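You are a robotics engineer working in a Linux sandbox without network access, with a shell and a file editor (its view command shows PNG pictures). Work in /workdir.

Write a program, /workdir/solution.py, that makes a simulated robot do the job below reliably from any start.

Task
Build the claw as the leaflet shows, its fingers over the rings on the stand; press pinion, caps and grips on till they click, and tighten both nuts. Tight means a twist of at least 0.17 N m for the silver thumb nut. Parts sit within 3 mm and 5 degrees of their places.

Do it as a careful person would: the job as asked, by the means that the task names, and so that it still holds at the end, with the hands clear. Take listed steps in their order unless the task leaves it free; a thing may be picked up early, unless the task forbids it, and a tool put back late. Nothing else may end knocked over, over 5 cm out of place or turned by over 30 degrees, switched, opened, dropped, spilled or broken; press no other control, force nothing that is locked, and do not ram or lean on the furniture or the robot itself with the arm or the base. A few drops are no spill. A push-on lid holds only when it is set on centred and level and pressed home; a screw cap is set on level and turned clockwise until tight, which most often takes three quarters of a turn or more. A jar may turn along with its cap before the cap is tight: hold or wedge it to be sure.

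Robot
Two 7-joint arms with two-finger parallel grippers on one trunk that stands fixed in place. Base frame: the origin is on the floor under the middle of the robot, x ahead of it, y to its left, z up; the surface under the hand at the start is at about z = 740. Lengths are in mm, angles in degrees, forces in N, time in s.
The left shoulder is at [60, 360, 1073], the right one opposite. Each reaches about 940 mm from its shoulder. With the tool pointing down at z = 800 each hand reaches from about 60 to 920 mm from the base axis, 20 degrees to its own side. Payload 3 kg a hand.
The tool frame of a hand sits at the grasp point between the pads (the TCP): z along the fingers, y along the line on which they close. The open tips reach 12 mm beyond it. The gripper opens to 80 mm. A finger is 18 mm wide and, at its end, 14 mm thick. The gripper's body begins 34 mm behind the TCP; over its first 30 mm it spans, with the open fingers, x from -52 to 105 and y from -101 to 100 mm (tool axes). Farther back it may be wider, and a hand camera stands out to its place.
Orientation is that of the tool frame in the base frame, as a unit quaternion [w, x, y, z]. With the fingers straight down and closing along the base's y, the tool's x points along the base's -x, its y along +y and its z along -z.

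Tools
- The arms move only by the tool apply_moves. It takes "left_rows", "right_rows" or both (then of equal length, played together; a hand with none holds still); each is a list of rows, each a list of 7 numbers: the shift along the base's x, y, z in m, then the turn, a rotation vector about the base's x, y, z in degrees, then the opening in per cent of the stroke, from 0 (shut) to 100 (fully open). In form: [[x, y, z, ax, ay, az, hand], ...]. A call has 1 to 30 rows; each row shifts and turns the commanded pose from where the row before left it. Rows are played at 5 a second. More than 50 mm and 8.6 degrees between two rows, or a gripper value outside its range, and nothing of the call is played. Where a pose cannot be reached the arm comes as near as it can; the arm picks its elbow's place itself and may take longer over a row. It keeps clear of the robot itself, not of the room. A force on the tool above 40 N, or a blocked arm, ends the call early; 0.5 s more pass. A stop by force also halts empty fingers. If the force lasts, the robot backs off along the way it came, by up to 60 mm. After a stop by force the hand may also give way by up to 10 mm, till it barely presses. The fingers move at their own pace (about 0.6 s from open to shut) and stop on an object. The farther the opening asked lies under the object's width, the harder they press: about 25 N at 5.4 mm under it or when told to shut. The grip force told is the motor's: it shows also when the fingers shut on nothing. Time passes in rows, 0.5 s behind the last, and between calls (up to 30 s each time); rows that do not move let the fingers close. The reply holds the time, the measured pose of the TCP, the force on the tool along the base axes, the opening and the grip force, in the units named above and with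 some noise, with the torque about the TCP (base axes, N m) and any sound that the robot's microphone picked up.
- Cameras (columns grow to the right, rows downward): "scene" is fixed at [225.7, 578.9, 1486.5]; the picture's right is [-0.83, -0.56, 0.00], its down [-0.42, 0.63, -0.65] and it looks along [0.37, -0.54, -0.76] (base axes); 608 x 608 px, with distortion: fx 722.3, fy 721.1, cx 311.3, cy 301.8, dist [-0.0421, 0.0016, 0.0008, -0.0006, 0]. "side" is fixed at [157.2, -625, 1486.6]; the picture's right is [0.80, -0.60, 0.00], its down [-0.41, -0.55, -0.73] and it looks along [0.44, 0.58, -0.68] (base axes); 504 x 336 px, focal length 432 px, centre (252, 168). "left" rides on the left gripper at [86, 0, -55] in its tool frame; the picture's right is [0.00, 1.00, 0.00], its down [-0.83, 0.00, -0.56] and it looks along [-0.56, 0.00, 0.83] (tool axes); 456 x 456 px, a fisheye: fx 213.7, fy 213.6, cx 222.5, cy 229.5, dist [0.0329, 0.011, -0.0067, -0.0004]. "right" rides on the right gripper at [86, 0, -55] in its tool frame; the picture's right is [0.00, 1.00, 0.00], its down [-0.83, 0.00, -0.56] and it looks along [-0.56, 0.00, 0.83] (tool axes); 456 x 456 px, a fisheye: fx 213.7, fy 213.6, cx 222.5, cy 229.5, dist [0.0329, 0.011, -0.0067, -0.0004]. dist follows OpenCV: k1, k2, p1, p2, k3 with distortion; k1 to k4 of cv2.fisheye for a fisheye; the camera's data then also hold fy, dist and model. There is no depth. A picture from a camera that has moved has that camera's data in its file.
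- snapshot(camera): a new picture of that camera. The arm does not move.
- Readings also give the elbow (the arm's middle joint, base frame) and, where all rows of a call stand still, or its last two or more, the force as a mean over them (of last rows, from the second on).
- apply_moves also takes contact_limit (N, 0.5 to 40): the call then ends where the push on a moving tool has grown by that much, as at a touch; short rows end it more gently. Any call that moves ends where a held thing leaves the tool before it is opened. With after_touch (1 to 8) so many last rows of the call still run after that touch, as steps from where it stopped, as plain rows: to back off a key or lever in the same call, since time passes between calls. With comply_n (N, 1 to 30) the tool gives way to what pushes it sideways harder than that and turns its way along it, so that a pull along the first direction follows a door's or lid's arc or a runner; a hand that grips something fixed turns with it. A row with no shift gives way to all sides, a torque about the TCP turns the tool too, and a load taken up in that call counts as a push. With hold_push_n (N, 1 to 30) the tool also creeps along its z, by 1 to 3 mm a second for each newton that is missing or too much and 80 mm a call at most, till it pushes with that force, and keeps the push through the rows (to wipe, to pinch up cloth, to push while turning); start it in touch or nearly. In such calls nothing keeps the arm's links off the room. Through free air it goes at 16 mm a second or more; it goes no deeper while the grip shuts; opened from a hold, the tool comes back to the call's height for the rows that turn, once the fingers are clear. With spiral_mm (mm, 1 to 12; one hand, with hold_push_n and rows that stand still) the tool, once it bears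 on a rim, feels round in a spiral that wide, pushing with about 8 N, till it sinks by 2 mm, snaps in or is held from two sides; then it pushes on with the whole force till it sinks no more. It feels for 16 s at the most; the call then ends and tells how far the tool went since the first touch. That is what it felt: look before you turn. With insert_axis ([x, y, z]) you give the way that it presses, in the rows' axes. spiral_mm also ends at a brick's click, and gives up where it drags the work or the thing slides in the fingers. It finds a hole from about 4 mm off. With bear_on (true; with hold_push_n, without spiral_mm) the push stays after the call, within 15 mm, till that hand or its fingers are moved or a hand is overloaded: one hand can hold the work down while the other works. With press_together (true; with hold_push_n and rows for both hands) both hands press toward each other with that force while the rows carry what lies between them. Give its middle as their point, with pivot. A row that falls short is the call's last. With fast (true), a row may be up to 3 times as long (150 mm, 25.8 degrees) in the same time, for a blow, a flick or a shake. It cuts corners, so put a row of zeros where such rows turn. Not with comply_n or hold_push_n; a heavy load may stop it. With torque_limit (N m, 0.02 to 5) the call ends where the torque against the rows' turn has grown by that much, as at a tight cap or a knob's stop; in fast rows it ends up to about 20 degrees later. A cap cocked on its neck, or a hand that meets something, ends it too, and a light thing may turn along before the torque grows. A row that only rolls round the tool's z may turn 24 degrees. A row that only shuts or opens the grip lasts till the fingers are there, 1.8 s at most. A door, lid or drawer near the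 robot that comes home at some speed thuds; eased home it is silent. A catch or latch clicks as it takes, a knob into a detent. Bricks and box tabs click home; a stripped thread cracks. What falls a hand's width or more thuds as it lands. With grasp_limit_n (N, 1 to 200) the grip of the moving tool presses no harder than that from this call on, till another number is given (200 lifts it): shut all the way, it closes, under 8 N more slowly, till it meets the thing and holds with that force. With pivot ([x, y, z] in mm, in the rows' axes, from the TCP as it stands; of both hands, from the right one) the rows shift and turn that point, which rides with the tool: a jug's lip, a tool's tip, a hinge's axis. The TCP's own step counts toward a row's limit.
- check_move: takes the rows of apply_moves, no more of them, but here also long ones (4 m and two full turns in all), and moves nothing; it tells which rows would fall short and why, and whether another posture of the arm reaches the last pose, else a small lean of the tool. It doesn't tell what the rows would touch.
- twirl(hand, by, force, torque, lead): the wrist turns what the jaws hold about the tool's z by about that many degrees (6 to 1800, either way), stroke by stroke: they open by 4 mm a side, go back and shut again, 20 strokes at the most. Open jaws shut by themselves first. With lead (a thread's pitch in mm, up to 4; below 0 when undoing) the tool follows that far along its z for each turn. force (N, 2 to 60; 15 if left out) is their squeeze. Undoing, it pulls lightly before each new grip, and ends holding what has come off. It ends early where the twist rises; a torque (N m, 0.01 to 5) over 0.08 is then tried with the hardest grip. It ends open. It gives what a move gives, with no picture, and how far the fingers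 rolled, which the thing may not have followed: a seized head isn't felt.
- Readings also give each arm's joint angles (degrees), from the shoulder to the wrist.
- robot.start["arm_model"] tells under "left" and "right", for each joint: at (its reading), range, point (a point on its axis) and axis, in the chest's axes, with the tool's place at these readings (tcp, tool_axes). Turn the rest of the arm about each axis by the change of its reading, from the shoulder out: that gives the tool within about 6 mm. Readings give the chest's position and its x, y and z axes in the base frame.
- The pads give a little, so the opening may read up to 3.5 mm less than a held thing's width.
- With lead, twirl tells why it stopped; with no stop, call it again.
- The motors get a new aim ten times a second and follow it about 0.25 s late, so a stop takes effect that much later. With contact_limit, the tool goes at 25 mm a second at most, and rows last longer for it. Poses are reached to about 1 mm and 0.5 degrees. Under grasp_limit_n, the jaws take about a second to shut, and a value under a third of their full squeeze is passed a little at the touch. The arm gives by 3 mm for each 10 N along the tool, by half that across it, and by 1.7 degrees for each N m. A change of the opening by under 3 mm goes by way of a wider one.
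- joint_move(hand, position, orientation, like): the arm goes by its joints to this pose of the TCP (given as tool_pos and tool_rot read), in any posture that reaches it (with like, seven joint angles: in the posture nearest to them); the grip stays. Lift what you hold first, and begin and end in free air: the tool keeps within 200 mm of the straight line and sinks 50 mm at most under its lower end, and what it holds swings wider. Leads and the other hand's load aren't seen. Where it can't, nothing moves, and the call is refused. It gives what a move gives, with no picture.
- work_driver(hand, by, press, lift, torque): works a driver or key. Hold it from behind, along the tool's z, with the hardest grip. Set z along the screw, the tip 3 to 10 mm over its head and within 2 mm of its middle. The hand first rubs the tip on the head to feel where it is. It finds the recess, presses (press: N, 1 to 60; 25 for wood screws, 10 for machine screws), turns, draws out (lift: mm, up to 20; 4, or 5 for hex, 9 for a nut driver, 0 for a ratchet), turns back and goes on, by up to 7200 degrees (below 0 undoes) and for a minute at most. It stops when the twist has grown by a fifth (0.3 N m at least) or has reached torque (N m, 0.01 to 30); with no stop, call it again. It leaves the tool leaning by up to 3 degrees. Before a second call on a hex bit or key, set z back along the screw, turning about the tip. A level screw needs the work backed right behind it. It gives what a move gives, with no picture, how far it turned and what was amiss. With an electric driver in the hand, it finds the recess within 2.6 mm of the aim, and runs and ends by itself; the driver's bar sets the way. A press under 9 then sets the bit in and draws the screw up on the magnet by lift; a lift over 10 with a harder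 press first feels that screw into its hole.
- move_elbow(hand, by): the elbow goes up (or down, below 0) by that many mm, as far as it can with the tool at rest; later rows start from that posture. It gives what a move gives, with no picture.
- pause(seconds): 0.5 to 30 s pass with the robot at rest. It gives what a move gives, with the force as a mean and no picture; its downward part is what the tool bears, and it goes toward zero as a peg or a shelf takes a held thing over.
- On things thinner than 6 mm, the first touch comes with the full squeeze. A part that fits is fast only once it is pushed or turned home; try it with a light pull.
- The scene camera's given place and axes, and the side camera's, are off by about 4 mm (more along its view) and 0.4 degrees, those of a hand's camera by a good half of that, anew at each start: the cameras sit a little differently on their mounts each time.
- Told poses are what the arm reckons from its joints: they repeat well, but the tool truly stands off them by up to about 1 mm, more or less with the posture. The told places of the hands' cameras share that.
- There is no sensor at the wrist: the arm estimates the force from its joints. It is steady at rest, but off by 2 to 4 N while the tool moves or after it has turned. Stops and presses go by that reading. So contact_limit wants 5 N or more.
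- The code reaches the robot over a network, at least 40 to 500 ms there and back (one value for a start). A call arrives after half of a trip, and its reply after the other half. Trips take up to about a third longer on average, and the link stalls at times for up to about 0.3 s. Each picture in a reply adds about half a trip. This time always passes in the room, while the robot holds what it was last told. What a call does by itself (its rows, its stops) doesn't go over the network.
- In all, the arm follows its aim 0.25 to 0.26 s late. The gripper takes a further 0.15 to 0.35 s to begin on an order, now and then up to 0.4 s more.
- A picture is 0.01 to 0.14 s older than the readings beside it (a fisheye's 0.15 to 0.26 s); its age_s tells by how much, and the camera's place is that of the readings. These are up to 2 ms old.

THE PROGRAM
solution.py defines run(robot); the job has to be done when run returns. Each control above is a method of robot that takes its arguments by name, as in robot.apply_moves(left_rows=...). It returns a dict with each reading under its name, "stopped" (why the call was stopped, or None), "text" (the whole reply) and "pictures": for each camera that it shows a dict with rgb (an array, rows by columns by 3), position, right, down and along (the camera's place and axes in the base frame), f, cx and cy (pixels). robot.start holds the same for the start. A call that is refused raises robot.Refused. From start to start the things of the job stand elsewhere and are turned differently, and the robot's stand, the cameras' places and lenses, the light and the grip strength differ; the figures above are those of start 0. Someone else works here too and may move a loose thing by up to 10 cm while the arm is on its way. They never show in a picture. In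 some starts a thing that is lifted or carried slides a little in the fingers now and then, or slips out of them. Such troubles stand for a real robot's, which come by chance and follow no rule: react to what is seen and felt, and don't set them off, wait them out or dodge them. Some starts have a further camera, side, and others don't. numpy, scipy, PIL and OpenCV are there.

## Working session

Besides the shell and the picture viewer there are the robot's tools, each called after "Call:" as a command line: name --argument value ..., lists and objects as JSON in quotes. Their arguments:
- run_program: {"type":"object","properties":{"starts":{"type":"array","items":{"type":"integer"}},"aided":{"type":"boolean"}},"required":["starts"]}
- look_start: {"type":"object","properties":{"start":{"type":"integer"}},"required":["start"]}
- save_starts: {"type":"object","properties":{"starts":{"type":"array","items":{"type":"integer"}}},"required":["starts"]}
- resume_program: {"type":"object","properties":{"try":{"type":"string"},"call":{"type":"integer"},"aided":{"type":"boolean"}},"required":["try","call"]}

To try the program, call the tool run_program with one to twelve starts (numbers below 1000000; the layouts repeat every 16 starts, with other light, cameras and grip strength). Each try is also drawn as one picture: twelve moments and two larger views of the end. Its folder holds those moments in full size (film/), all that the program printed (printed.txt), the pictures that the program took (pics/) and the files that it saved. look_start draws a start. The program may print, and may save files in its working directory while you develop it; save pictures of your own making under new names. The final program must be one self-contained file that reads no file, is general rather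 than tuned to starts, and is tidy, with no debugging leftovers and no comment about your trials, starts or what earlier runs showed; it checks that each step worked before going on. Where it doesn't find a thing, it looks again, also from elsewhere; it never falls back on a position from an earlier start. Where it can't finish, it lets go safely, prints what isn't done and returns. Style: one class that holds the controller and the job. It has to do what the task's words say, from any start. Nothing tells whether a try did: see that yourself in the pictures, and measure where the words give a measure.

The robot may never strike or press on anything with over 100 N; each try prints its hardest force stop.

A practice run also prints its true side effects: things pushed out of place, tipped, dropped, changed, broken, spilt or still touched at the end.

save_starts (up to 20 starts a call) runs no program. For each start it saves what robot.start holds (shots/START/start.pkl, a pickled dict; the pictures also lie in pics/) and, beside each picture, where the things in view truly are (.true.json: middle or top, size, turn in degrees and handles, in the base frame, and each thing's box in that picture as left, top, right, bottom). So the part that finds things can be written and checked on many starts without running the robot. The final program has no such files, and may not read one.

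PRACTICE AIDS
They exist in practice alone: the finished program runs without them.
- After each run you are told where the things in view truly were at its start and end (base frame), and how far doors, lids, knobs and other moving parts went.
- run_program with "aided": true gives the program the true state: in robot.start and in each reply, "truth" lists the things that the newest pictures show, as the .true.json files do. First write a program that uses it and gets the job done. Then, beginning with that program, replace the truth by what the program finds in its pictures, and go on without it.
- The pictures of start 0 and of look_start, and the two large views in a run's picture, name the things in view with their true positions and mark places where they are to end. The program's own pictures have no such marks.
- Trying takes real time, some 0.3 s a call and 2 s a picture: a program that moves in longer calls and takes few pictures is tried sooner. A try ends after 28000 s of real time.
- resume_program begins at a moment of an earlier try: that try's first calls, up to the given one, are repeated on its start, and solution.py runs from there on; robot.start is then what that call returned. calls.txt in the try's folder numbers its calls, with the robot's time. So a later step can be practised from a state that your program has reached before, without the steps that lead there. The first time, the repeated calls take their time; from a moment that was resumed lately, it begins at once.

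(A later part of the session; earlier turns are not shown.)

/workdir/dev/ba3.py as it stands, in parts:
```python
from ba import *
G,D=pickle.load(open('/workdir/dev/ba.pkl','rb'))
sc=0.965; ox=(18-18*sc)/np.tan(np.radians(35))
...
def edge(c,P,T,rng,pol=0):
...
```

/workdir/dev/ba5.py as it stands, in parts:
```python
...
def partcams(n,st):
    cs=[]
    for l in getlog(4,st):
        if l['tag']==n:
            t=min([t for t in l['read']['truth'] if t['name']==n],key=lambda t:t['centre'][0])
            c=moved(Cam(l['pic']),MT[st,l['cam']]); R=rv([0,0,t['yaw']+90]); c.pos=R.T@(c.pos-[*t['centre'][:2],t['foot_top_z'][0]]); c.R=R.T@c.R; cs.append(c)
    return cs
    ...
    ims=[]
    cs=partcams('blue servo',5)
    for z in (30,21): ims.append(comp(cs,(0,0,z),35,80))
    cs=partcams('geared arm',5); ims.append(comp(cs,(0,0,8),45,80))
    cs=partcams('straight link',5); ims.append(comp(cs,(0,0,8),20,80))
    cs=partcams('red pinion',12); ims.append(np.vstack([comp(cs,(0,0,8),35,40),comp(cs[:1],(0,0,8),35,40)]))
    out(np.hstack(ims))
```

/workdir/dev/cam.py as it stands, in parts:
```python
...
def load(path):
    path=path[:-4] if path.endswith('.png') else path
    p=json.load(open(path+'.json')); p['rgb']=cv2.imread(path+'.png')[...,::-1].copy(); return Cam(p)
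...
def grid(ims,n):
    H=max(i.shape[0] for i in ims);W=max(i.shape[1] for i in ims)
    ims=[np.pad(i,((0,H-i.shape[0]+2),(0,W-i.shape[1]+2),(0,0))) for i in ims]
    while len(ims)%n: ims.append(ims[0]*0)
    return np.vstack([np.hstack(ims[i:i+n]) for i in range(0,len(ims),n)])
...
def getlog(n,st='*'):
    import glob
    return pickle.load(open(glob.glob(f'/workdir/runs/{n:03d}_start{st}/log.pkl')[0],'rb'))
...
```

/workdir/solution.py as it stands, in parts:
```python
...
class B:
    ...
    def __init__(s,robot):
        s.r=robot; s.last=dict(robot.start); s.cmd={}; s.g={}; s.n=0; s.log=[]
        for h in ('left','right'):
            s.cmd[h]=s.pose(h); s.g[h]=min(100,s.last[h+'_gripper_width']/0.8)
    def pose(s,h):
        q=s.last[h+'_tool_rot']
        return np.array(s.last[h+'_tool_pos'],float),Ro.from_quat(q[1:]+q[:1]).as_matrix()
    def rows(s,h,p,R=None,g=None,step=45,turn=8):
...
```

View /workdir/v/a.png

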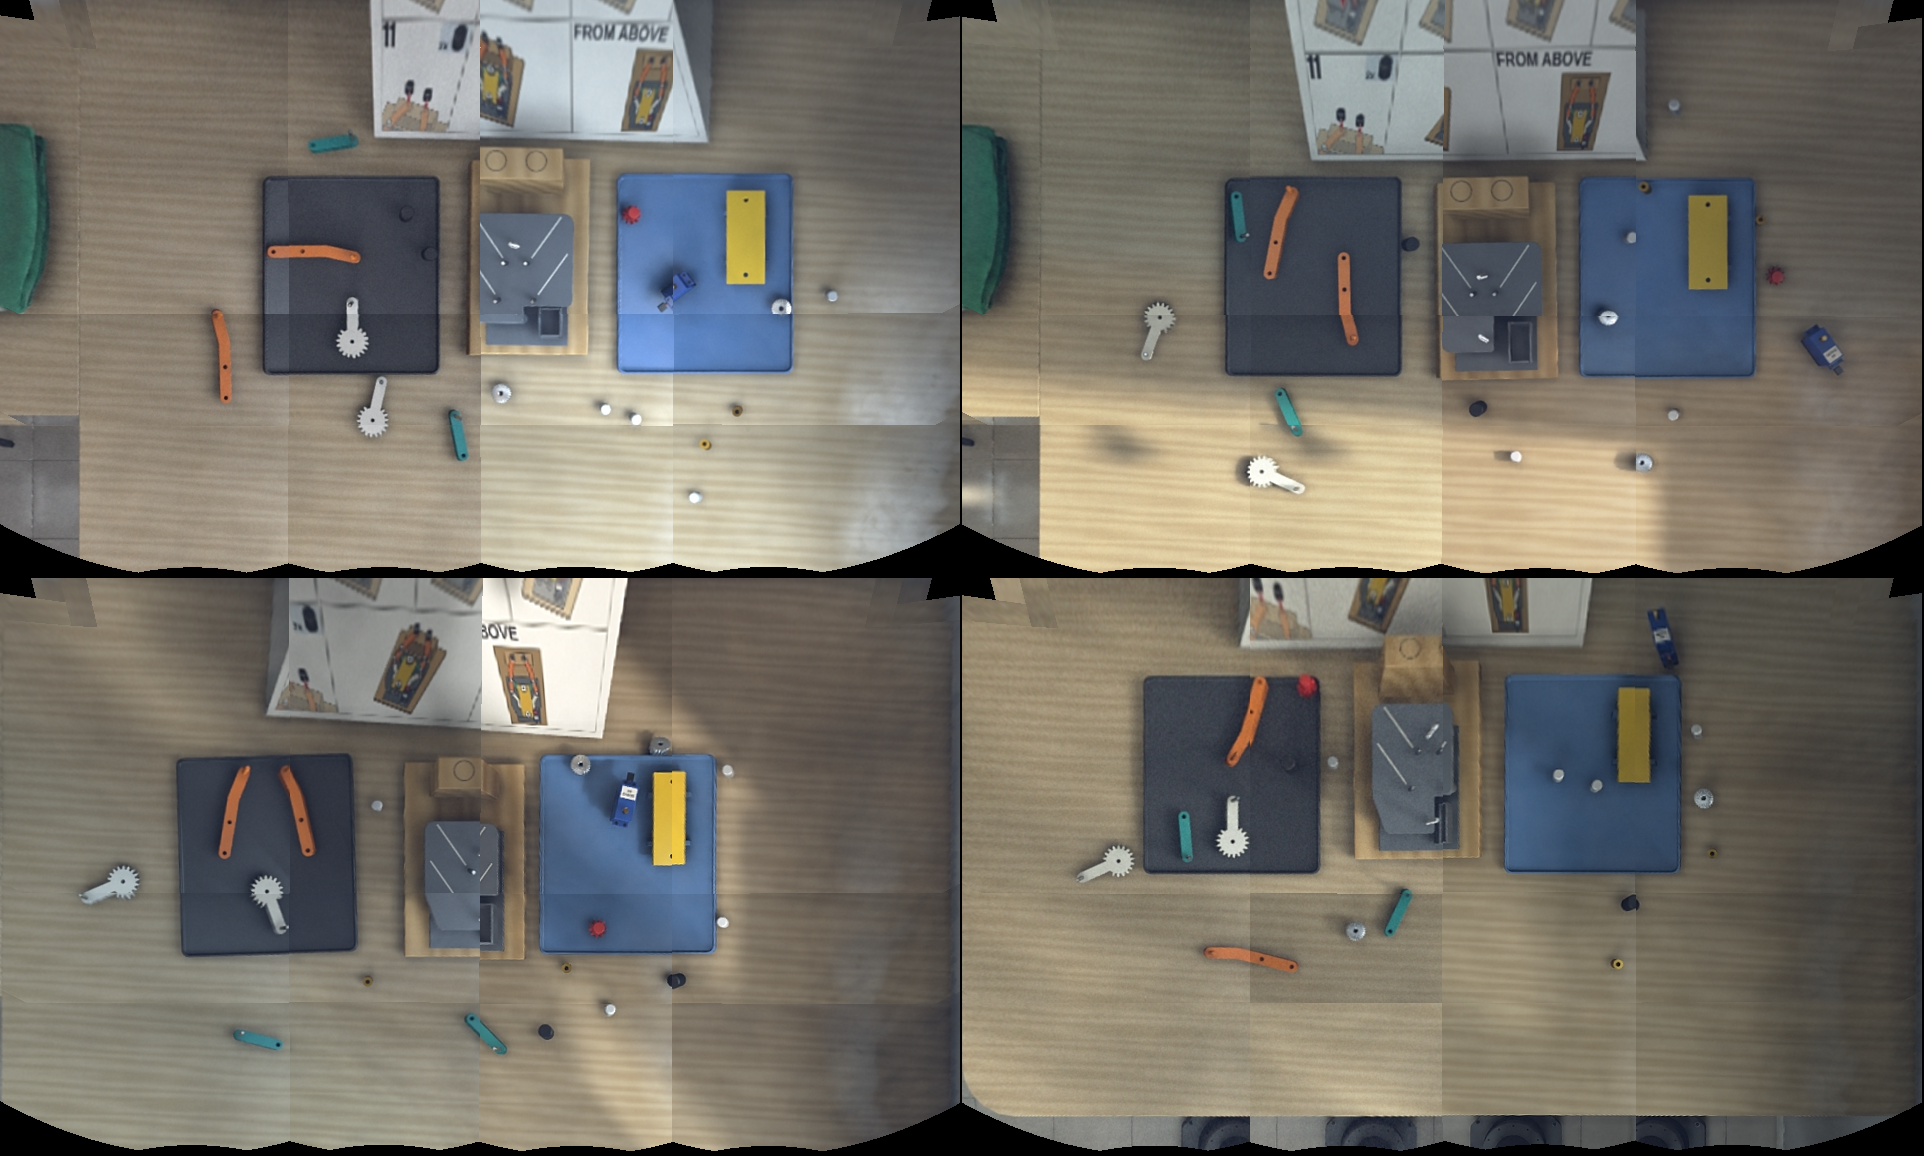

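```bash
cd /workdir; mkdir -p src
cat > src/a_geometry.py <<'EOF'
"""Builds the claw kit on its stand in the order of the leaflet.

Every thing is a small solid model whose edges are fitted to the hand cameras' pictures.
Lengths are in mm and angles in degrees; a pose is a 4 x 4 matrix.
"""
from types import SimpleNamespace

import cv2
import numpy as np
from scipy import ndimage
from scipy.spatial.transform import Rotation


# ---------------------------------------------------------------- poses

def pose(x=0.0, y=0.0, z=0.0, yaw=0.0, pitch=0.0, roll=0.0):
    matrix = np.eye(4)
    matrix[:3, :3] = Rotation.from_euler('ZYX', [yaw, pitch, roll], degrees=True).as_matrix()
    matrix[:3, 3] = x, y, z
    return matrix


def twist(vector):
    """The pose of a shift and a rotation vector."""
    matrix = np.eye(4)
    matrix[:3, :3] = cv2.Rodrigues(np.radians(np.asarray(vector[3:], float)))[0]
    matrix[:3, 3] = vector[:3]
    return matrix


def untwist(matrix):
    return np.r_[matrix[:3, 3], Rotation.from_matrix(matrix[:3, :3]).as_rotvec(degrees=True)]


def inverse(matrix):
    return np.linalg.inv(matrix)


def apply(matrix, points):
    return np.asarray(points, float) @ matrix[:3, :3].T + matrix[:3, 3]


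def heading(matrix):
    return np.degrees(np.arctan2(matrix[1, 0], matrix[0, 0]))


def lean(matrix):
    return np.degrees(np.arccos(np.clip(matrix[2, 2], -1, 1)))


def wrap(angle, period=360.0):
    return (angle + period / 2) % period - period / 2


def unit(vectors):
    return vectors / (np.linalg.norm(vectors, axis=-1, keepdims=True) + 1e-12)


def polar(radius, angle):
    angle = np.radians(angle)
    return np.stack([radius * np.cos(angle), radius * np.sin(angle)], -1)


# ---------------------------------------------------------------- solid models

def arc(x, y, radius, start=0, stop=360):
    count = int(abs(stop - start) / 7.5) + 1
    return polar(radius, np.linspace(start, stop, count, endpoint=stop - start != 360)) + (x, y)


def box(x0, x1, y0, y1, radius=0.0):
    if not radius:
        return np.array([(x1, y1), (x0, y1), (x0, y0), (x1, y0)], float)
    corners = box(x0 + radius, x1 - radius, y0 + radius, y1 - radius)
    return np.vstack([arc(x, y, radius, 90 * i, 90 * i + 90) for i, (x, y) in enumerate(corners)])


def teeth(radius, angles):
    """The outline of gear teeth of module 2 on this pitch radius."""
    flank = [(-2.5, -1.6), (0, -1.25), (2, -0.4), (2, 0.4), (0, 1.25), (-2.5, 1.6)]
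    return np.array([polar(radius + out, angle + np.degrees(side / (radius + out)))
                     for angle in angles for out, side in flank])


def along(line, step, closed=True):
    """Evenly spread points of a polyline, and its direction at each."""
    line = np.vstack([line, line[:1]]) if closed else np.asarray(line, float)
    sides = np.diff(line, axis=0)
    ends = np.r_[0, np.cumsum(np.linalg.norm(sides, axis=1))]
    count = max(int(ends[-1] / step), 12)
    at = (np.arange(count) + 0.5) * ends[-1] / count
    side = np.searchsorted(ends, at) - 1
    return line[side] + unit(sides)[side] * (at - ends[side])[:, None], unit(sides)[side]


def level(points, z):
    return np.c_[points, np.full(len(points), float(z))]


def prism(outline, low, high, top=1.0, foot=1.0, side=1.0):
    """An upright prism; top, foot and side say how far its edges are trusted in a picture."""
    return SimpleNamespace(outline=outline, low=low, high=high, top=top, foot=foot, side=side)


def mark(line, z, facing=1, ink=0, closed=True):
    """A line on a level face: the rim of a hole or a label, or a light (1) or dark (-1) stroke."""
    return SimpleNamespace(line=line, z=z, facing=facing, ink=ink, closed=closed)


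def solid(prisms, marks=(), step=1.0, cell=0.25):
    """Samples the edges of a model and rasters its footprints."""
    rows = []
    for body in prisms:
        body.points, direction = along(body.outline, step)
        body.normals = direction[:, ::-1] * (1, -1)
        for z, facing, weight in ((body.high, 1, body.top), (body.low, -1, body.foot)):
            if weight:
                rest = np.tile([facing, body.high - body.low, weight, 0], (len(direction), 1))
                rows.append(np.c_[level(body.points, z), level(direction, 0), level(body.normals, 0), rest])
        body.corner = body.outline.min(0) - 3
        cells = (body.outline - body.corner) / cell
        inside = np.zeros(tuple((cells.max(0) + 3 / cell).astype(int)), np.uint8)
        cv2.fillPoly(inside, [np.round(cells[:, ::-1] * 16).astype(np.int32)], 1, shift=4)
        body.depth = (ndimage.distance_transform_edt(inside) - ndimage.distance_transform_edt(1 - inside)) * cell
    for item in marks:
        points, direction = along(item.line, step, item.closed)
        rest = np.tile([0, 0, 0, item.facing, 0, 3 if item.ink else 1, item.ink], (len(points), 1))
        rows.append(np.c_[level(points, item.z), level(direction, 0), rest])
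    rows = np.vstack(rows)
    return SimpleNamespace(prisms=prisms, cell=cell, step=step, points=rows[:, :3], tangents=rows[:, 3:6],
                           normals=rows[:, 6:9], facing=rows[:, 9], wall=rows[:, 10], weight=rows[:, 11],
                           ink=rows[:, 12])


def covered(shape, points, eye, margin):
    """Which points the shape, grown by the margin, hides from the eye (all in the shape's frame)."""
    rays = eye - points
    rise = np.where(np.abs(rays[:, 2]) < 1e-6, 1e-6, rays[:, 2])
    hidden = np.zeros(len(points), bool)
    for body in shape.prisms:
        ends = np.clip((np.array([[body.low - margin], [body.high + margin]]) - points[:, 2]) / rise, 0, 1)
        some = np.flatnonzero((ends[0] != ends[1]) & ~hidden)
        share = np.linspace(ends[0, some], ends[1, some], 14)
        cells = (points[some, :2] + share[..., None] * rays[some, :2] - body.corner) / shape.cell
        cells = np.clip(cells + 0.5, 0, np.array(body.depth.shape) - 1).astype(int)
        hidden[some] = (body.depth[cells[..., 0], cells[..., 1]] > -margin).any(0)
    return hidden


def edges_seen(shape, eye):
    """Points, directions, weights and inks of the edges that show from the eye (in the shape's frame)."""
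    rays = eye - shape.points
    face = rays[:, 2] * shape.facing > 0
    slant = (unit(rays) * shape.normals).sum(1)
    wall = shape.wall * slant / np.linalg.norm(rays, axis=1)
    weight = shape.weight * (face | (slant > 0)) * np.where(face & (slant > 0), 0.5, 1)
    weight = weight * np.where((wall > 0.004) & (wall < 0.014), 0.3, 1)
    rows = [np.c_[shape.points, shape.tangents, weight, shape.ink][weight > 0]]
    for body in shape.prisms:
        if body.side:
            front = ((eye[:2] - body.points) * body.normals).sum(1) > 0
            heights = np.arange(body.low + 1, body.high - 0.9, shape.step)
            for index in np.flatnonzero(front != np.roll(front, 1)):
                x, y = (body.points[index] + body.points[index - 1]) / 2
                rows.append(np.array([[x, y, z, 0, 0, 1, body.side, 0] for z in heights]))
    rows = np.vstack(rows)
    rows = rows[~covered(shape, rows[:, :3], eye, -2 * shape.cell)]
    return rows[:, :3], rows[:, 3:6], rows[:, 6], rows[:, 7]


EOF
cat > src/b_kit.py <<'EOF'
# ---------------------------------------------------------------- the kit

def holes(places, top, radius=2.75):
    return [mark(arc(x, y, radius), z, facing) for x, y in places for z, facing in ((top, 1), (0, -1))]


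def capped(radius, height):
    return solid([prism(arc(0, 0, radius), 0, height - 1.1, top=0.6),
                  prism(arc(0, 0, radius - 1.1), height - 1.1, height, top=0.6, foot=0, side=0)],
                 [mark(arc(0, 0, 2.8), 0, -1)], step=0.7)


def finger(side):
    knee, tip = np.array([64.0, -12.1]), np.array([99.0, -26.9])
    corner = polar(7.04, 73.2)
    outline = np.vstack([arc(0, 0, 7, 79.3, 259.3), knee - corner, arc(*tip, 7, -112.9, 67.1), knee + corner])
    return solid([prism((outline * (1, side))[::side], 0, 8),
                  prism(arc(tip[0], tip[1] * side, 3), 8, 22.5, top=0.3, foot=0.3)],
                 holes([(0, 0), (38, -7.2 * side)], 8))


def stand():
    deck = np.vstack([arc(80, 48, 10, 0, 90), [(-4, 58)], arc(-40, 40, 6, 108, 180), arc(-42, -3, 4, 180, 270),
                      [(-6.5, -7)], arc(-0.5, -52, 6, 180, 270), arc(80, -48, 10, 270, 360)])
    pivots = [(x, y * side, side) for x, y in ((0, 18.2), (38, 11)) for side in (1, -1)]
    prisms = [prism(deck, -4, -0.3, side=0), prism(box(-76, 166, -76, 76), -47, -35.3, side=0),
              prism(box(127, 153, -46, 46), -35, 7.7, side=0),
              prism(box(-57.6, -11.6, -45.4, -19.4), -32, -16.5, 0, 0, 0)]
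    prisms += [prism(arc(x, y, 2.5), 0, 9.4, 0, 0, 0) for x, y, _ in pivots]
    prisms += [prism(arc(x, 0, 2.5), 0, 22, 0, 0, 0) for x in (-36, 56)]
    marks = [mark(polar(np.array([9, 56]), 35 * side) + (x, y), 0, ink=1, closed=False) for x, y, side in pivots]
    marks += [mark(arc(139.75, y, 9.95), 8.05, ink=-1) for y in (19.96, -19.96)]
    return solid(prisms, marks, step=3, cell=0.5)


PIN = prism(arc(50, 0, 2.5), 8, 23.5, top=0.2, foot=0.2, side=0.5)
SHAPES = {
    'servo': solid([prism(box(-20, 20, -10, 10), 0, 29), prism(box(-27, 27, -9, 9), 19, 21, foot=0.3, side=0),
                    prism(arc(10, 0, 3), 29, 36, 0.5, 0.5, 0.5), prism(box(-38, -29, -4, 4), 19, 22, 0, 0, 0)],
                   [mark(box(-17, -4, -8.5, 8.5), 29)]),
    'arm': solid([prism(np.vstack([[(14.07, 6.5)], teeth(18, range(45, 326, 20)), [(14.07, -6.5)],
                                   arc(50, 0, 6.5, -90, 90)]), 0, 8, foot=0.5, side=0), PIN], holes([(0, 0)], 8)),
    'pinion': solid([prism(teeth(10, range(0, 360, 36)), 0, 8, side=0.3), prism(arc(0, 0, 7), 8, 16, foot=0)],
                    [mark(arc(0, 0, 3), 0, -1)], step=0.7),
    'link': solid([prism(np.vstack([arc(0, 0, 6.5, 90, 270), arc(50, 0, 6.5, -90, 90)]), 0, 8), PIN],
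                  holes([(0, 0)], 8)),
    'spacer': solid([prism(arc(0, 0, 6), 0, 10)], holes([(0, 0)], 10), step=0.7),
    'cover': solid([prism(box(-56, 56, -23, 23), 0, 5, side=0)], holes([(-46, 0), (46, 0)], 5), step=1.5),
    'nut': solid([prism(arc(0, 0, 11.7), 0, 12.5)], holes([(0, 0)], 12.5)),
    'left finger': finger(1),
    'right finger': finger(-1),
    'cap': capped(6.5, 12),
    'grip': capped(8.5, 19),
    'stand': stand(),
}


EOF
cat > src/c_vision.py <<'EOF'
# ---------------------------------------------------------------- pictures

def project(lens, points):
    """Pixels of points given in the axes of a hand's fisheye camera."""
    aside = np.hypot(points[..., 0], points[..., 1]) + 1e-9
    angle = np.arctan2(aside, points[..., 2])
    scale = angle * np.polyval(np.r_[lens['dist'][::-1], 1], np.minimum(angle * angle, 2.5)) / aside
    return points[..., :2] * scale[..., None] * (lens['f'], lens['fy']) + (lens['cx'], lens['cy'])


def pixels(view, points):
    return project(view.lens, apply(inverse(view.camera), points))


def sample(image, places, mode=cv2.INTER_LINEAR):
    return cv2.remap(image, places.astype(np.float32), None, mode, borderMode=cv2.BORDER_REPLICATE)


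def in_sight(view, points):
    """Which points lie in the picture and are not behind the hand itself."""
    places = pixels(view, points)
    size = np.array(view.rgb.shape[1::-1])
    good = ((places > 5) & (places < size - 6)).all(-1)
    good &= np.linalg.norm(places - (view.lens['cx'], view.lens['cy']), axis=-1) < 1.1 * view.lens['f']
    eye = apply(inverse(view.tool), view.camera[:3, 3])
    rays = apply(inverse(view.tool), points) - eye + 1e-9
    half = view.width / 2
    blocks = [((-30, -105, -120), (21, 105, -31))]
    for side in (1, -1):
        blocks += [((-9.6, side * (half - 0.3), -5), (9.6, side * (half + 15), 11.8)),
                   ((-11.5, side * (half + 7), -14), (11.5, side * (half + 23), -3.5)),
                   ((-11.5, side * (half + 12), -35), (11.5, side * (half + 28), -13))]
    for corners in blocks:
        first, second = ((np.array(corner) - eye) / rays for corner in corners)
        enter, leave = np.minimum(first, second).max(-1), np.maximum(first, second).min(-1)
        good &= (enter > leave) | (enter > 1) | (leave < 0)
    return good


def outline(view, shape, place, others=()):
    """The edges of a shape at this place that the view shows; others are (shape, place) that may hide them."""
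    eye = view.camera[:3, 3]
    points, tangents, weight, ink = edges_seen(shape, apply(inverse(place), eye))
    world = apply(place, points)
    good = in_sight(view, world)
    for other, there in others:
        good &= ~covered(other, apply(inverse(there), world), apply(inverse(there), eye), 1.0)
    at = pixels(view, world[good])
    ahead = unit(pixels(view, apply(place, points[good] + 0.1 * tangents[good])) - at)
    return SimpleNamespace(view=view, points=points[good], at=at, across=ahead[:, ::-1] * (1, -1),
                           weight=weight[good], ink=ink[good])


def grain(image, floor):
    """Edge direction at each pixel as a doubled angle, of length near 1 wherever the edge is distinct."""
    image = cv2.GaussianBlur(np.log(image + 20), (0, 0), 0.7)
    gx, gy = (cv2.Scharr(image, cv2.CV_32F, *order, scale=1 / 32) for order in ((1, 0), (0, 1)))
    xx, yy, xy = (gx * gx).mean(2), (gy * gy).mean(2), (gx * gy).mean(2)
    power = xx + yy + 1e-12
    return np.dstack([xx - yy, 2 * xy]) / (power + floor * np.sqrt(power))[..., None]


def doubled(normals):
    return np.stack([normals[:, 0] ** 2 - normals[:, 1] ** 2, 2 * normals[:, 0] * normals[:, 1]], -1)


def agreement(views, shape, place, shifts=np.zeros((1, 3)), others=()):
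    """How well the pictures' edges follow the shape's, from 0 to 1, for each of these shifts of its place."""
    total, weight = np.zeros(len(shifts)), 5.0
    for view in views:
        seen = outline(view, shape, place, others)
        if len(seen.at):
            world = apply(place, seen.points)
            slopes = np.stack([pixels(view, world + axis) - seen.at for axis in np.eye(3)])
            field = sample(view.grain, seen.at + np.tensordot(shifts, slopes, 1))
            total += np.tensordot(field, doubled(seen.across) * seen.weight[:, None], 2)
            weight += seen.weight.sum()
    return total / weight


def search(views, shape, places, shifts, others=()):
    """The best shift of each of these places as (agreement, place), the best first."""
    found = []
    for place in places:
        scores = agreement(views, shape, place, shifts, others)
        found.append((scores.max(), pose(*shifts[scores.argmax()]) @ place))
    return sorted(found, key=lambda item: -item[0])


def lattice(reach, step, first=(1, 0, 0), second=(0, 1, 0)):
    ticks = np.arange(-int(reach / step), int(reach / step) + 1) * step
    return (ticks[:, None, None] * np.array(first) + ticks[:, None] * np.array(second)).reshape(-1, 3)


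def snap_to_edges(seen, reach):
    """Moves each outline point across its edge to the nearest clear step or stroke in the picture."""
    steps = np.arange(-reach - 4, reach + 4.01, 0.25)
    profile = sample(seen.view.rgb, seen.at[:, None] + seen.across[:, None] * steps[:, None], cv2.INTER_CUBIC)
    slope = 4 * np.sqrt((ndimage.gaussian_filter1d(profile, 2, axis=1, order=1) ** 2).mean(2))
    bend = -20 * ndimage.gaussian_filter1d(profile.mean(2), 4.5, axis=1, order=2, mode='nearest', truncate=6)
    answer = np.where(seen.ink[:, None] == 0, slope, bend * seen.ink[:, None])[:, 15:-15]
    steps, middle = steps[16:-16], answer[:, 1:-1]
    peaks = (middle > answer[:, :-2]) & (middle >= answer[:, 2:]) & (middle > 0)
    best = (peaks * middle * np.exp(-0.8 * (steps / reach) ** 2)).argmax(1)
    rows = np.arange(len(best))
    before, peak, after = (answer[rows, best + i] for i in range(3))
    offset = steps[best] + np.clip(0.125 * (before - after) / (before - 2 * peak + after - 1e-9), -0.25, 0.25)
    seen.at = seen.at + seen.across * offset[:, None]
    parallel = (sample(seen.view.grain, seen.at[None])[0] * doubled(seen.across)).sum(1)
    parallel = np.where(seen.ink == 0, np.clip(parallel * 1.5, 0, 1), 1)
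    seen.trust = peaks[rows, best] * parallel * peak ** 2 / (peak ** 2 + 16)


def refine(views, shape, place, slack, prior=None, others=(), reaches=(3, 2, 1.5, 1.25)):
    """Fits a shape to the pictures' edges, straying from the prior by about the slack (in its own six axes).

    Returns the place and the share of the outline that lies on an edge.
    """
    prior = place if prior is None else prior
    state = untwist(inverse(prior) @ place)
    stiffness = 1 / np.maximum(slack, 1e-3) ** 2
    share = 0.0
    for reach in reaches:
        found = [outline(view, shape, prior @ twist(state), others) for view in views]
        found = [seen for seen in found if len(seen.at)]
        if not found:
            break
        for seen in found:
            snap_to_edges(seen, reach)

        def misses(trial):
            return np.concatenate([((pixels(seen.view, apply(prior @ twist(trial), seen.points)) - seen.at)
                                    * seen.across).sum(1) for seen in found])

        weight = np.concatenate([seen.weight for seen in found])
        trust = weight * np.concatenate([seen.trust for seen in found])
        miss = misses(state)
        slopes = np.stack([(misses(state + 0.01 * axis) - miss) / 0.01 for axis in np.eye(6)], 1)
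        for _ in range(5):
            pull = slopes.T * trust / (1 + (miss / (0.3 * reach)) ** 2) / 0.5 ** 2
            step = -np.linalg.solve(pull @ slopes + np.diag(stiffness), pull @ miss + stiffness * state)
            state, miss = state + step, miss + slopes @ step
        share = (trust * np.exp(-(miss / 0.8) ** 2)).sum() / (weight.sum() + 3)
    return prior @ twist(state), share


def pad_edges(width):
    """Points on the edges of the dark jaw pads (tool axes), and a step off the pad from each."""
    points, outward = [], []
    for side in (1, -1):
        for start, end, off in (((9, 9, -2.5), (9, 9, 8.5), (0, 1, 0)), ((6, 8, -4.5), (-7, 8, -4.5), (0, 1, 0)),
                                ((9, 1, 10.6), (9, 7.5, 10.6), (0, 0, 1)),
                                ((-8.3, 1.5, -4.5), (-8.3, 6.5, -4.5), (-1, 0, 0))):
            points.append((np.linspace(start, end, 12) + (0, width / 2, 0)) * (1, side, 1))
            outward.append(np.tile(np.multiply(off, (1, side, 1)), (12, 1)))
    return np.array(points), np.array(outward)


def fit_mount(views, mount):
    """Shifts the camera's mount, and turns it about the tool's z, till the pads lie as in the pictures."""
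    image = cv2.GaussianBlur(np.mean([view.rgb.mean(2) for view in views], 0), (0, 0), 0.6)
    points, outward = pad_edges(np.mean([view.width for view in views]))

    def moved(state):
        return pose(yaw=state[3]) @ mount @ pose(*state[:3])

    def places(state, where=points):
        return project(views[0].lens, apply(inverse(moved(state)), where))

    state = np.zeros(4)
    across = unit(np.gradient(places(state), axis=1))[..., ::-1] * (1, -1)
    across *= np.sign((across * (places(state, points + outward) - places(state))).sum(-1, keepdims=True))
    across = across.reshape(-1, 2)
    shifts = np.mgrid[-7:7.1:0.5, -7:7.1:0.5, -12:12.1:1].reshape(3, -1).T
    at = project(views[0].lens, apply(inverse(mount), points.reshape(-1, 3)) - shifts[:, None])
    contrast = np.log((sample(image, at + 1.2 * across) + 10) / (sample(image, at - 1.2 * across) + 10))
    state[:3] = shifts[np.minimum(contrast, 0.6).sum(1).argmax()]
    steps = np.arange(-1.5, 1.51, 0.125)
    for _ in range(4):
        at = places(state).reshape(-1, 2)
        line = at[:, None] + across[:, None] * steps[:, None]
        rise = np.subtract(*(sample(image, line + half * across[:, None], cv2.INTER_CUBIC) for half in (0.5, -0.5)))
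        top = np.maximum(rise - 0.75 * rise.max(1, keepdims=True), 0)
        offset = top @ steps / (top.sum(1) + 1e-6)
        weight = np.clip(rise.max(1) / 10, 0, 1) / np.sqrt(1 + (offset / 0.5) ** 2)
        slopes = np.stack([((places(state + 0.01 * axis).reshape(-1, 2) - at) * across).sum(1) / 0.01
                           for axis in np.eye(4)], 1)
        state += np.linalg.lstsq(slopes * weight[:, None], offset * weight, rcond=None)[0]
    return moved(state)


EOF
cat > dev/lib.py <<'EOF'
import glob,pickle,json,sys,time,os
sys.path.insert(0,'/workdir/dev')
for _f in sorted(glob.glob('/workdir/src/*.py')): exec(compile(open(_f).read(),_f,'exec'))
from cam import grid,out,getlog
np.set_printoptions(suppress=True,linewidth=220,precision=2)
_t=np.radians(34.25)
NOM=np.eye(4); NOM[:3,:3]=np.array([[0,1,0],[-np.cos(_t),0,-np.sin(_t)],[-np.sin(_t),0,np.cos(_t)]]).T; NOM[:3,3]=86,0,-55
def mkview(l,mount=NOM):
    h=l['cam']; rd=l['read']; T=np.eye(4); T[:3,:3]=Rotation.from_quat(rd[h+'_tool_rot'],scalar_first=True).as_matrix(); T[:3,3]=rd[h+'_tool_pos']
    rgb=l['pic']['rgb'].astype(np.float32)
    return SimpleNamespace(rgb=rgb,lens=l['pic'],tool=T,camera=T@mount,width=rd[h+'_gripper_width'],hand=h,grain=grain(rgb,0.02),tag=l['tag'])
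def show(view,items,size=300,pad=8,text='',others=(),gain=1.0,draw=True):
    """items: list of (shape,place); crop round the first"""
    S=[outline(view,s,p,others) for s,p in items]
    at=pixels(view,apply(items[0][1],items[0][0].points)); at=np.clip(at,0,456); lo,hi=at.min(0),at.max(0); c=(lo+hi)/2; w=max(hi-lo)+2*pad; k=size/w
    M=np.array([[-k,0,size/2+k*c[0]],[0,-k,size/2+k*c[1]]]); im=np.clip(cv2.warpAffine(view.rgb,M,(size,size),flags=cv2.INTER_CUBIC)*gain,0,255).astype(np.uint8)
    if draw:
      for s in S:
        for p in s.at@M[:,:2].T+M[:,2]: cv2.circle(im,tuple(np.round(p*16).astype(int)),12,(0,255,0),-1,cv2.LINE_AA,4)
    cv2.putText(im,text,(2,12),0,0.42,(255,0,255)); return im
TK={'blue servo':'servo','geared arm':'arm','straight link':'link','left claw finger':'left finger','right claw finger':'right finger','short brass spacer':'spacer','claw cover':'cover','red pinion':'pinion','push-on cap':'cap','rubber grip':'grip','silver thumb nut':'nut','claw body':'stand'}
TC={'servo':(-5.5,0),'arm':(18.3,0),'link':(25,0),'left finger':(49.5,-13.45),'right finger':(49.5,13.45),'stand':(45,0)}
def truepose(t):
    k=TK[t['name']]; c=TC.get(k,(0,0)); return k,pose(*t['centre'][:2],t['foot_top_z'][0]+(47 if k=='stand' else 0),t['yaw']+90)@pose(-c[0],-c[1])
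def truth(st): return [truepose(t) for t in json.load(open(f'/workdir/shots/{st%16}/pics/000_scene.true.json'))['things']]
EOF
cat > dev/t1.py <<'EOF'
from lib import *
MM={}
for st in (5,12):
    L=getlog(4,st)
    for h in ('left','right'):
        V=[mkview(l) for l in L if l['cam']==h and l['tag']=='stand']
        t=time.time(); M=fit_mount(V[:6],NOM); print(st,h,untwist(inverse(NOM)@M),untwist(inverse(NOM)@fit_mount(V[6:],NOM)),round(time.time()-t,2))
        S0=truth(st)[0][1]; ups=[]
        for it in range(2):
          R=[]
          for v in V:
            v.camera=v.tool@M
            P=search([v],SHAPES['stand'],[S0],lattice(4,0.5))[0][1]
            P,q=refine([v],SHAPES['stand'],P,np.array([3,3,3,1,1,3.])); R.append(np.r_[untwist(P),q])
            if it==0: ups.append(np.cross(v.tool[:3,:3].T@P[:3,2],v.tool[2,:3]))
          if it==0: M=fit_mount(V,twist(np.r_[0,0,0,np.degrees(np.median(ups,0))])@M); print('  ',untwist(inverse(NOM)@M))
        print('  ',np.mean(R,0),np.std(R,0))
        MM[st,h]=M
pickle.dump(MM,open('mm.pkl','wb'))
ims=[]
for st in (5,12):
    L=getlog(4,st)
    for n in TK:
        V=[mkview(l,MM[st,l['cam']]) for l in L if l['tag']==n]
        if not V: continue
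        k,P=truepose(min([t for t in L[0]['read']['truth'] if t['name']==n],key=lambda t:t['centre'][0]))
        t=time.time(); s,Q=search(V,SHAPES[k],[P@pose(yaw=a) for a in (range(0,36,4) if k=='pinion' else [0])],lattice(3,0.5))[0]
        Q,q=refine(V,SHAPES[k],Q,np.array([3,3,2,0,0,3.])); print(st,k,untwist(inverse(P)@Q),round(s,2),round(q,2),round(time.time()-t,2))
        if (st==5)!=(k in('nut','pinion')):
          for v in V[:3:2]:
            Q2,q=refine([v],SHAPES[k],Q,np.array([3,3,0,0,0,3.])); ims.append(show(v,[(SHAPES[k],Q2)],text=f'{k} {q:.2f}'))
out(grid(ims,6))
EOF
cd dev; python3 t1.py
```

```text
5 left [-0.69  1.44  5.93  0.    0.08 -0.12] [-0.71  1.43  5.91  0.    0.08 -0.12] 0.99
   [-0.66  1.49  5.89  0.04  0.06 -0.11]
   [628.25  39.52 786.9   -0.08  -0.06   0.09   0.72] [0.44 0.26 0.18 0.09 0.12 0.05 0.05]
5 right [-1.73 -0.17  4.   -0.   -0.01  0.02] [-1.66 -0.19  4.02  0.   -0.03  0.05] 0.89
   [-1.73  0.21  3.84  0.24 -0.01  0.02]
   [628.22  41.03 787.38   0.03  -0.04   0.04   0.73] [0.38 0.22 0.16 0.05 0.1  0.05 0.05]
12 left [-0.34  0.29  1.77  0.   -0.1   0.14] [-0.27  0.28  1.76  0.   -0.12  0.18] 0.64
   [-0.62  0.25  1.79 -0.02  0.03  0.1 ]
   [677.65  -3.71 786.48  -0.05  -0.03  -2.39   0.75] [0.46 0.47 0.3  0.12 0.09 0.12 0.05]
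12 right [ 2.26 -1.94 -3.51  0.    0.1  -0.15] [ 2.08 -1.99 -3.51  0.    0.16 -0.24] 0.65
   [ 1.47 -1.99 -3.52 -0.01  0.42 -0.3 ]
   [677.72  -4.54 786.64  -0.05  -0.02  -2.27   0.67] [0.45 0.34 0.26 0.13 0.14 0.07 0.05]
5 servo [ 0.5  -0.92  0.35 -0.   -0.    0.3 ] 0.67 0.56 0.13
5 arm [ 0.51  0.78 -0.91  0.    0.   -0.46] 0.62 0.6 0.15
5 link [ 0.01 -1.13 -1.37 -0.    0.    0.46] 0.71 0.69 0.11
5 left finger [ 1.26 -0.55 -0.69  0.    0.    0.28] 0.71 0.7 0.17
5 right finger [-0.74  0.88 -1.06 -0.   -0.   -0.48] 0.81 0.83 0.15
5 spacer [-0.74 -0.31 -0.71  0.   -0.   -1.09] 0.75 0.73 0.08
5 cover [ 0.62  0.82 -0.76 -0.    0.    0.  ] 0.8 0.7 0.11
5 pinion [ 0.91  0.12 -0.87 -0.   -0.   12.48] 0.38 0.42 0.28
5 cap [-0.97  0.14 -1.21  0.    0.    0.97] 0.59 0.64 0.09
5 grip [ 1.06  0.38 -0.7  -0.   -0.    5.76] 0.74 0.61 0.1
5 nut [ 1.33  1.36  0.19  0.    0.   -1.43] 0.31 0.24 0.08
12 servo [ 0.07 -0.74 -0.51  0.   -0.    0.12] 0.67 0.56 0.41
12 arm [-0.24 -0.28 -1.2  -0.    0.    0.18] 0.45 0.66 0.17
12 link [-0.    0.   -1.24  0.    0.   -0.18] 0.69 0.68 0.13
12 left finger [ 0.41 -0.16 -1.38  0.    0.   -0.02] 0.7 0.75 0.16
12 right finger [ 0.52 -0.19 -1.27  0.   -0.    0.03] 0.74 0.76 0.16
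12 spacer [-1.5  -0.96 -0.39  0.   -0.    0.75] 0.64 0.64 0.07
12 cover [-0.07 -0.69 -1.55 -0.    0.    0.15] 0.74 0.8 0.12
12 pinion [-0.55  1.24 -1.71 -0.    0.   11.92] 0.32 0.4 0.36
12 cap [-0.79 -0.48 -1.44  0.   -0.   -0.06] 0.71 0.65 0.05
12 grip [-0.14 -0.23 -1.69 -0.    0.   -0.09] 0.71 0.68 0.1
12 nut [-0.62 -0.11 -1.7   0.   -0.   -0.47] 0.45 0.44 0.07
```

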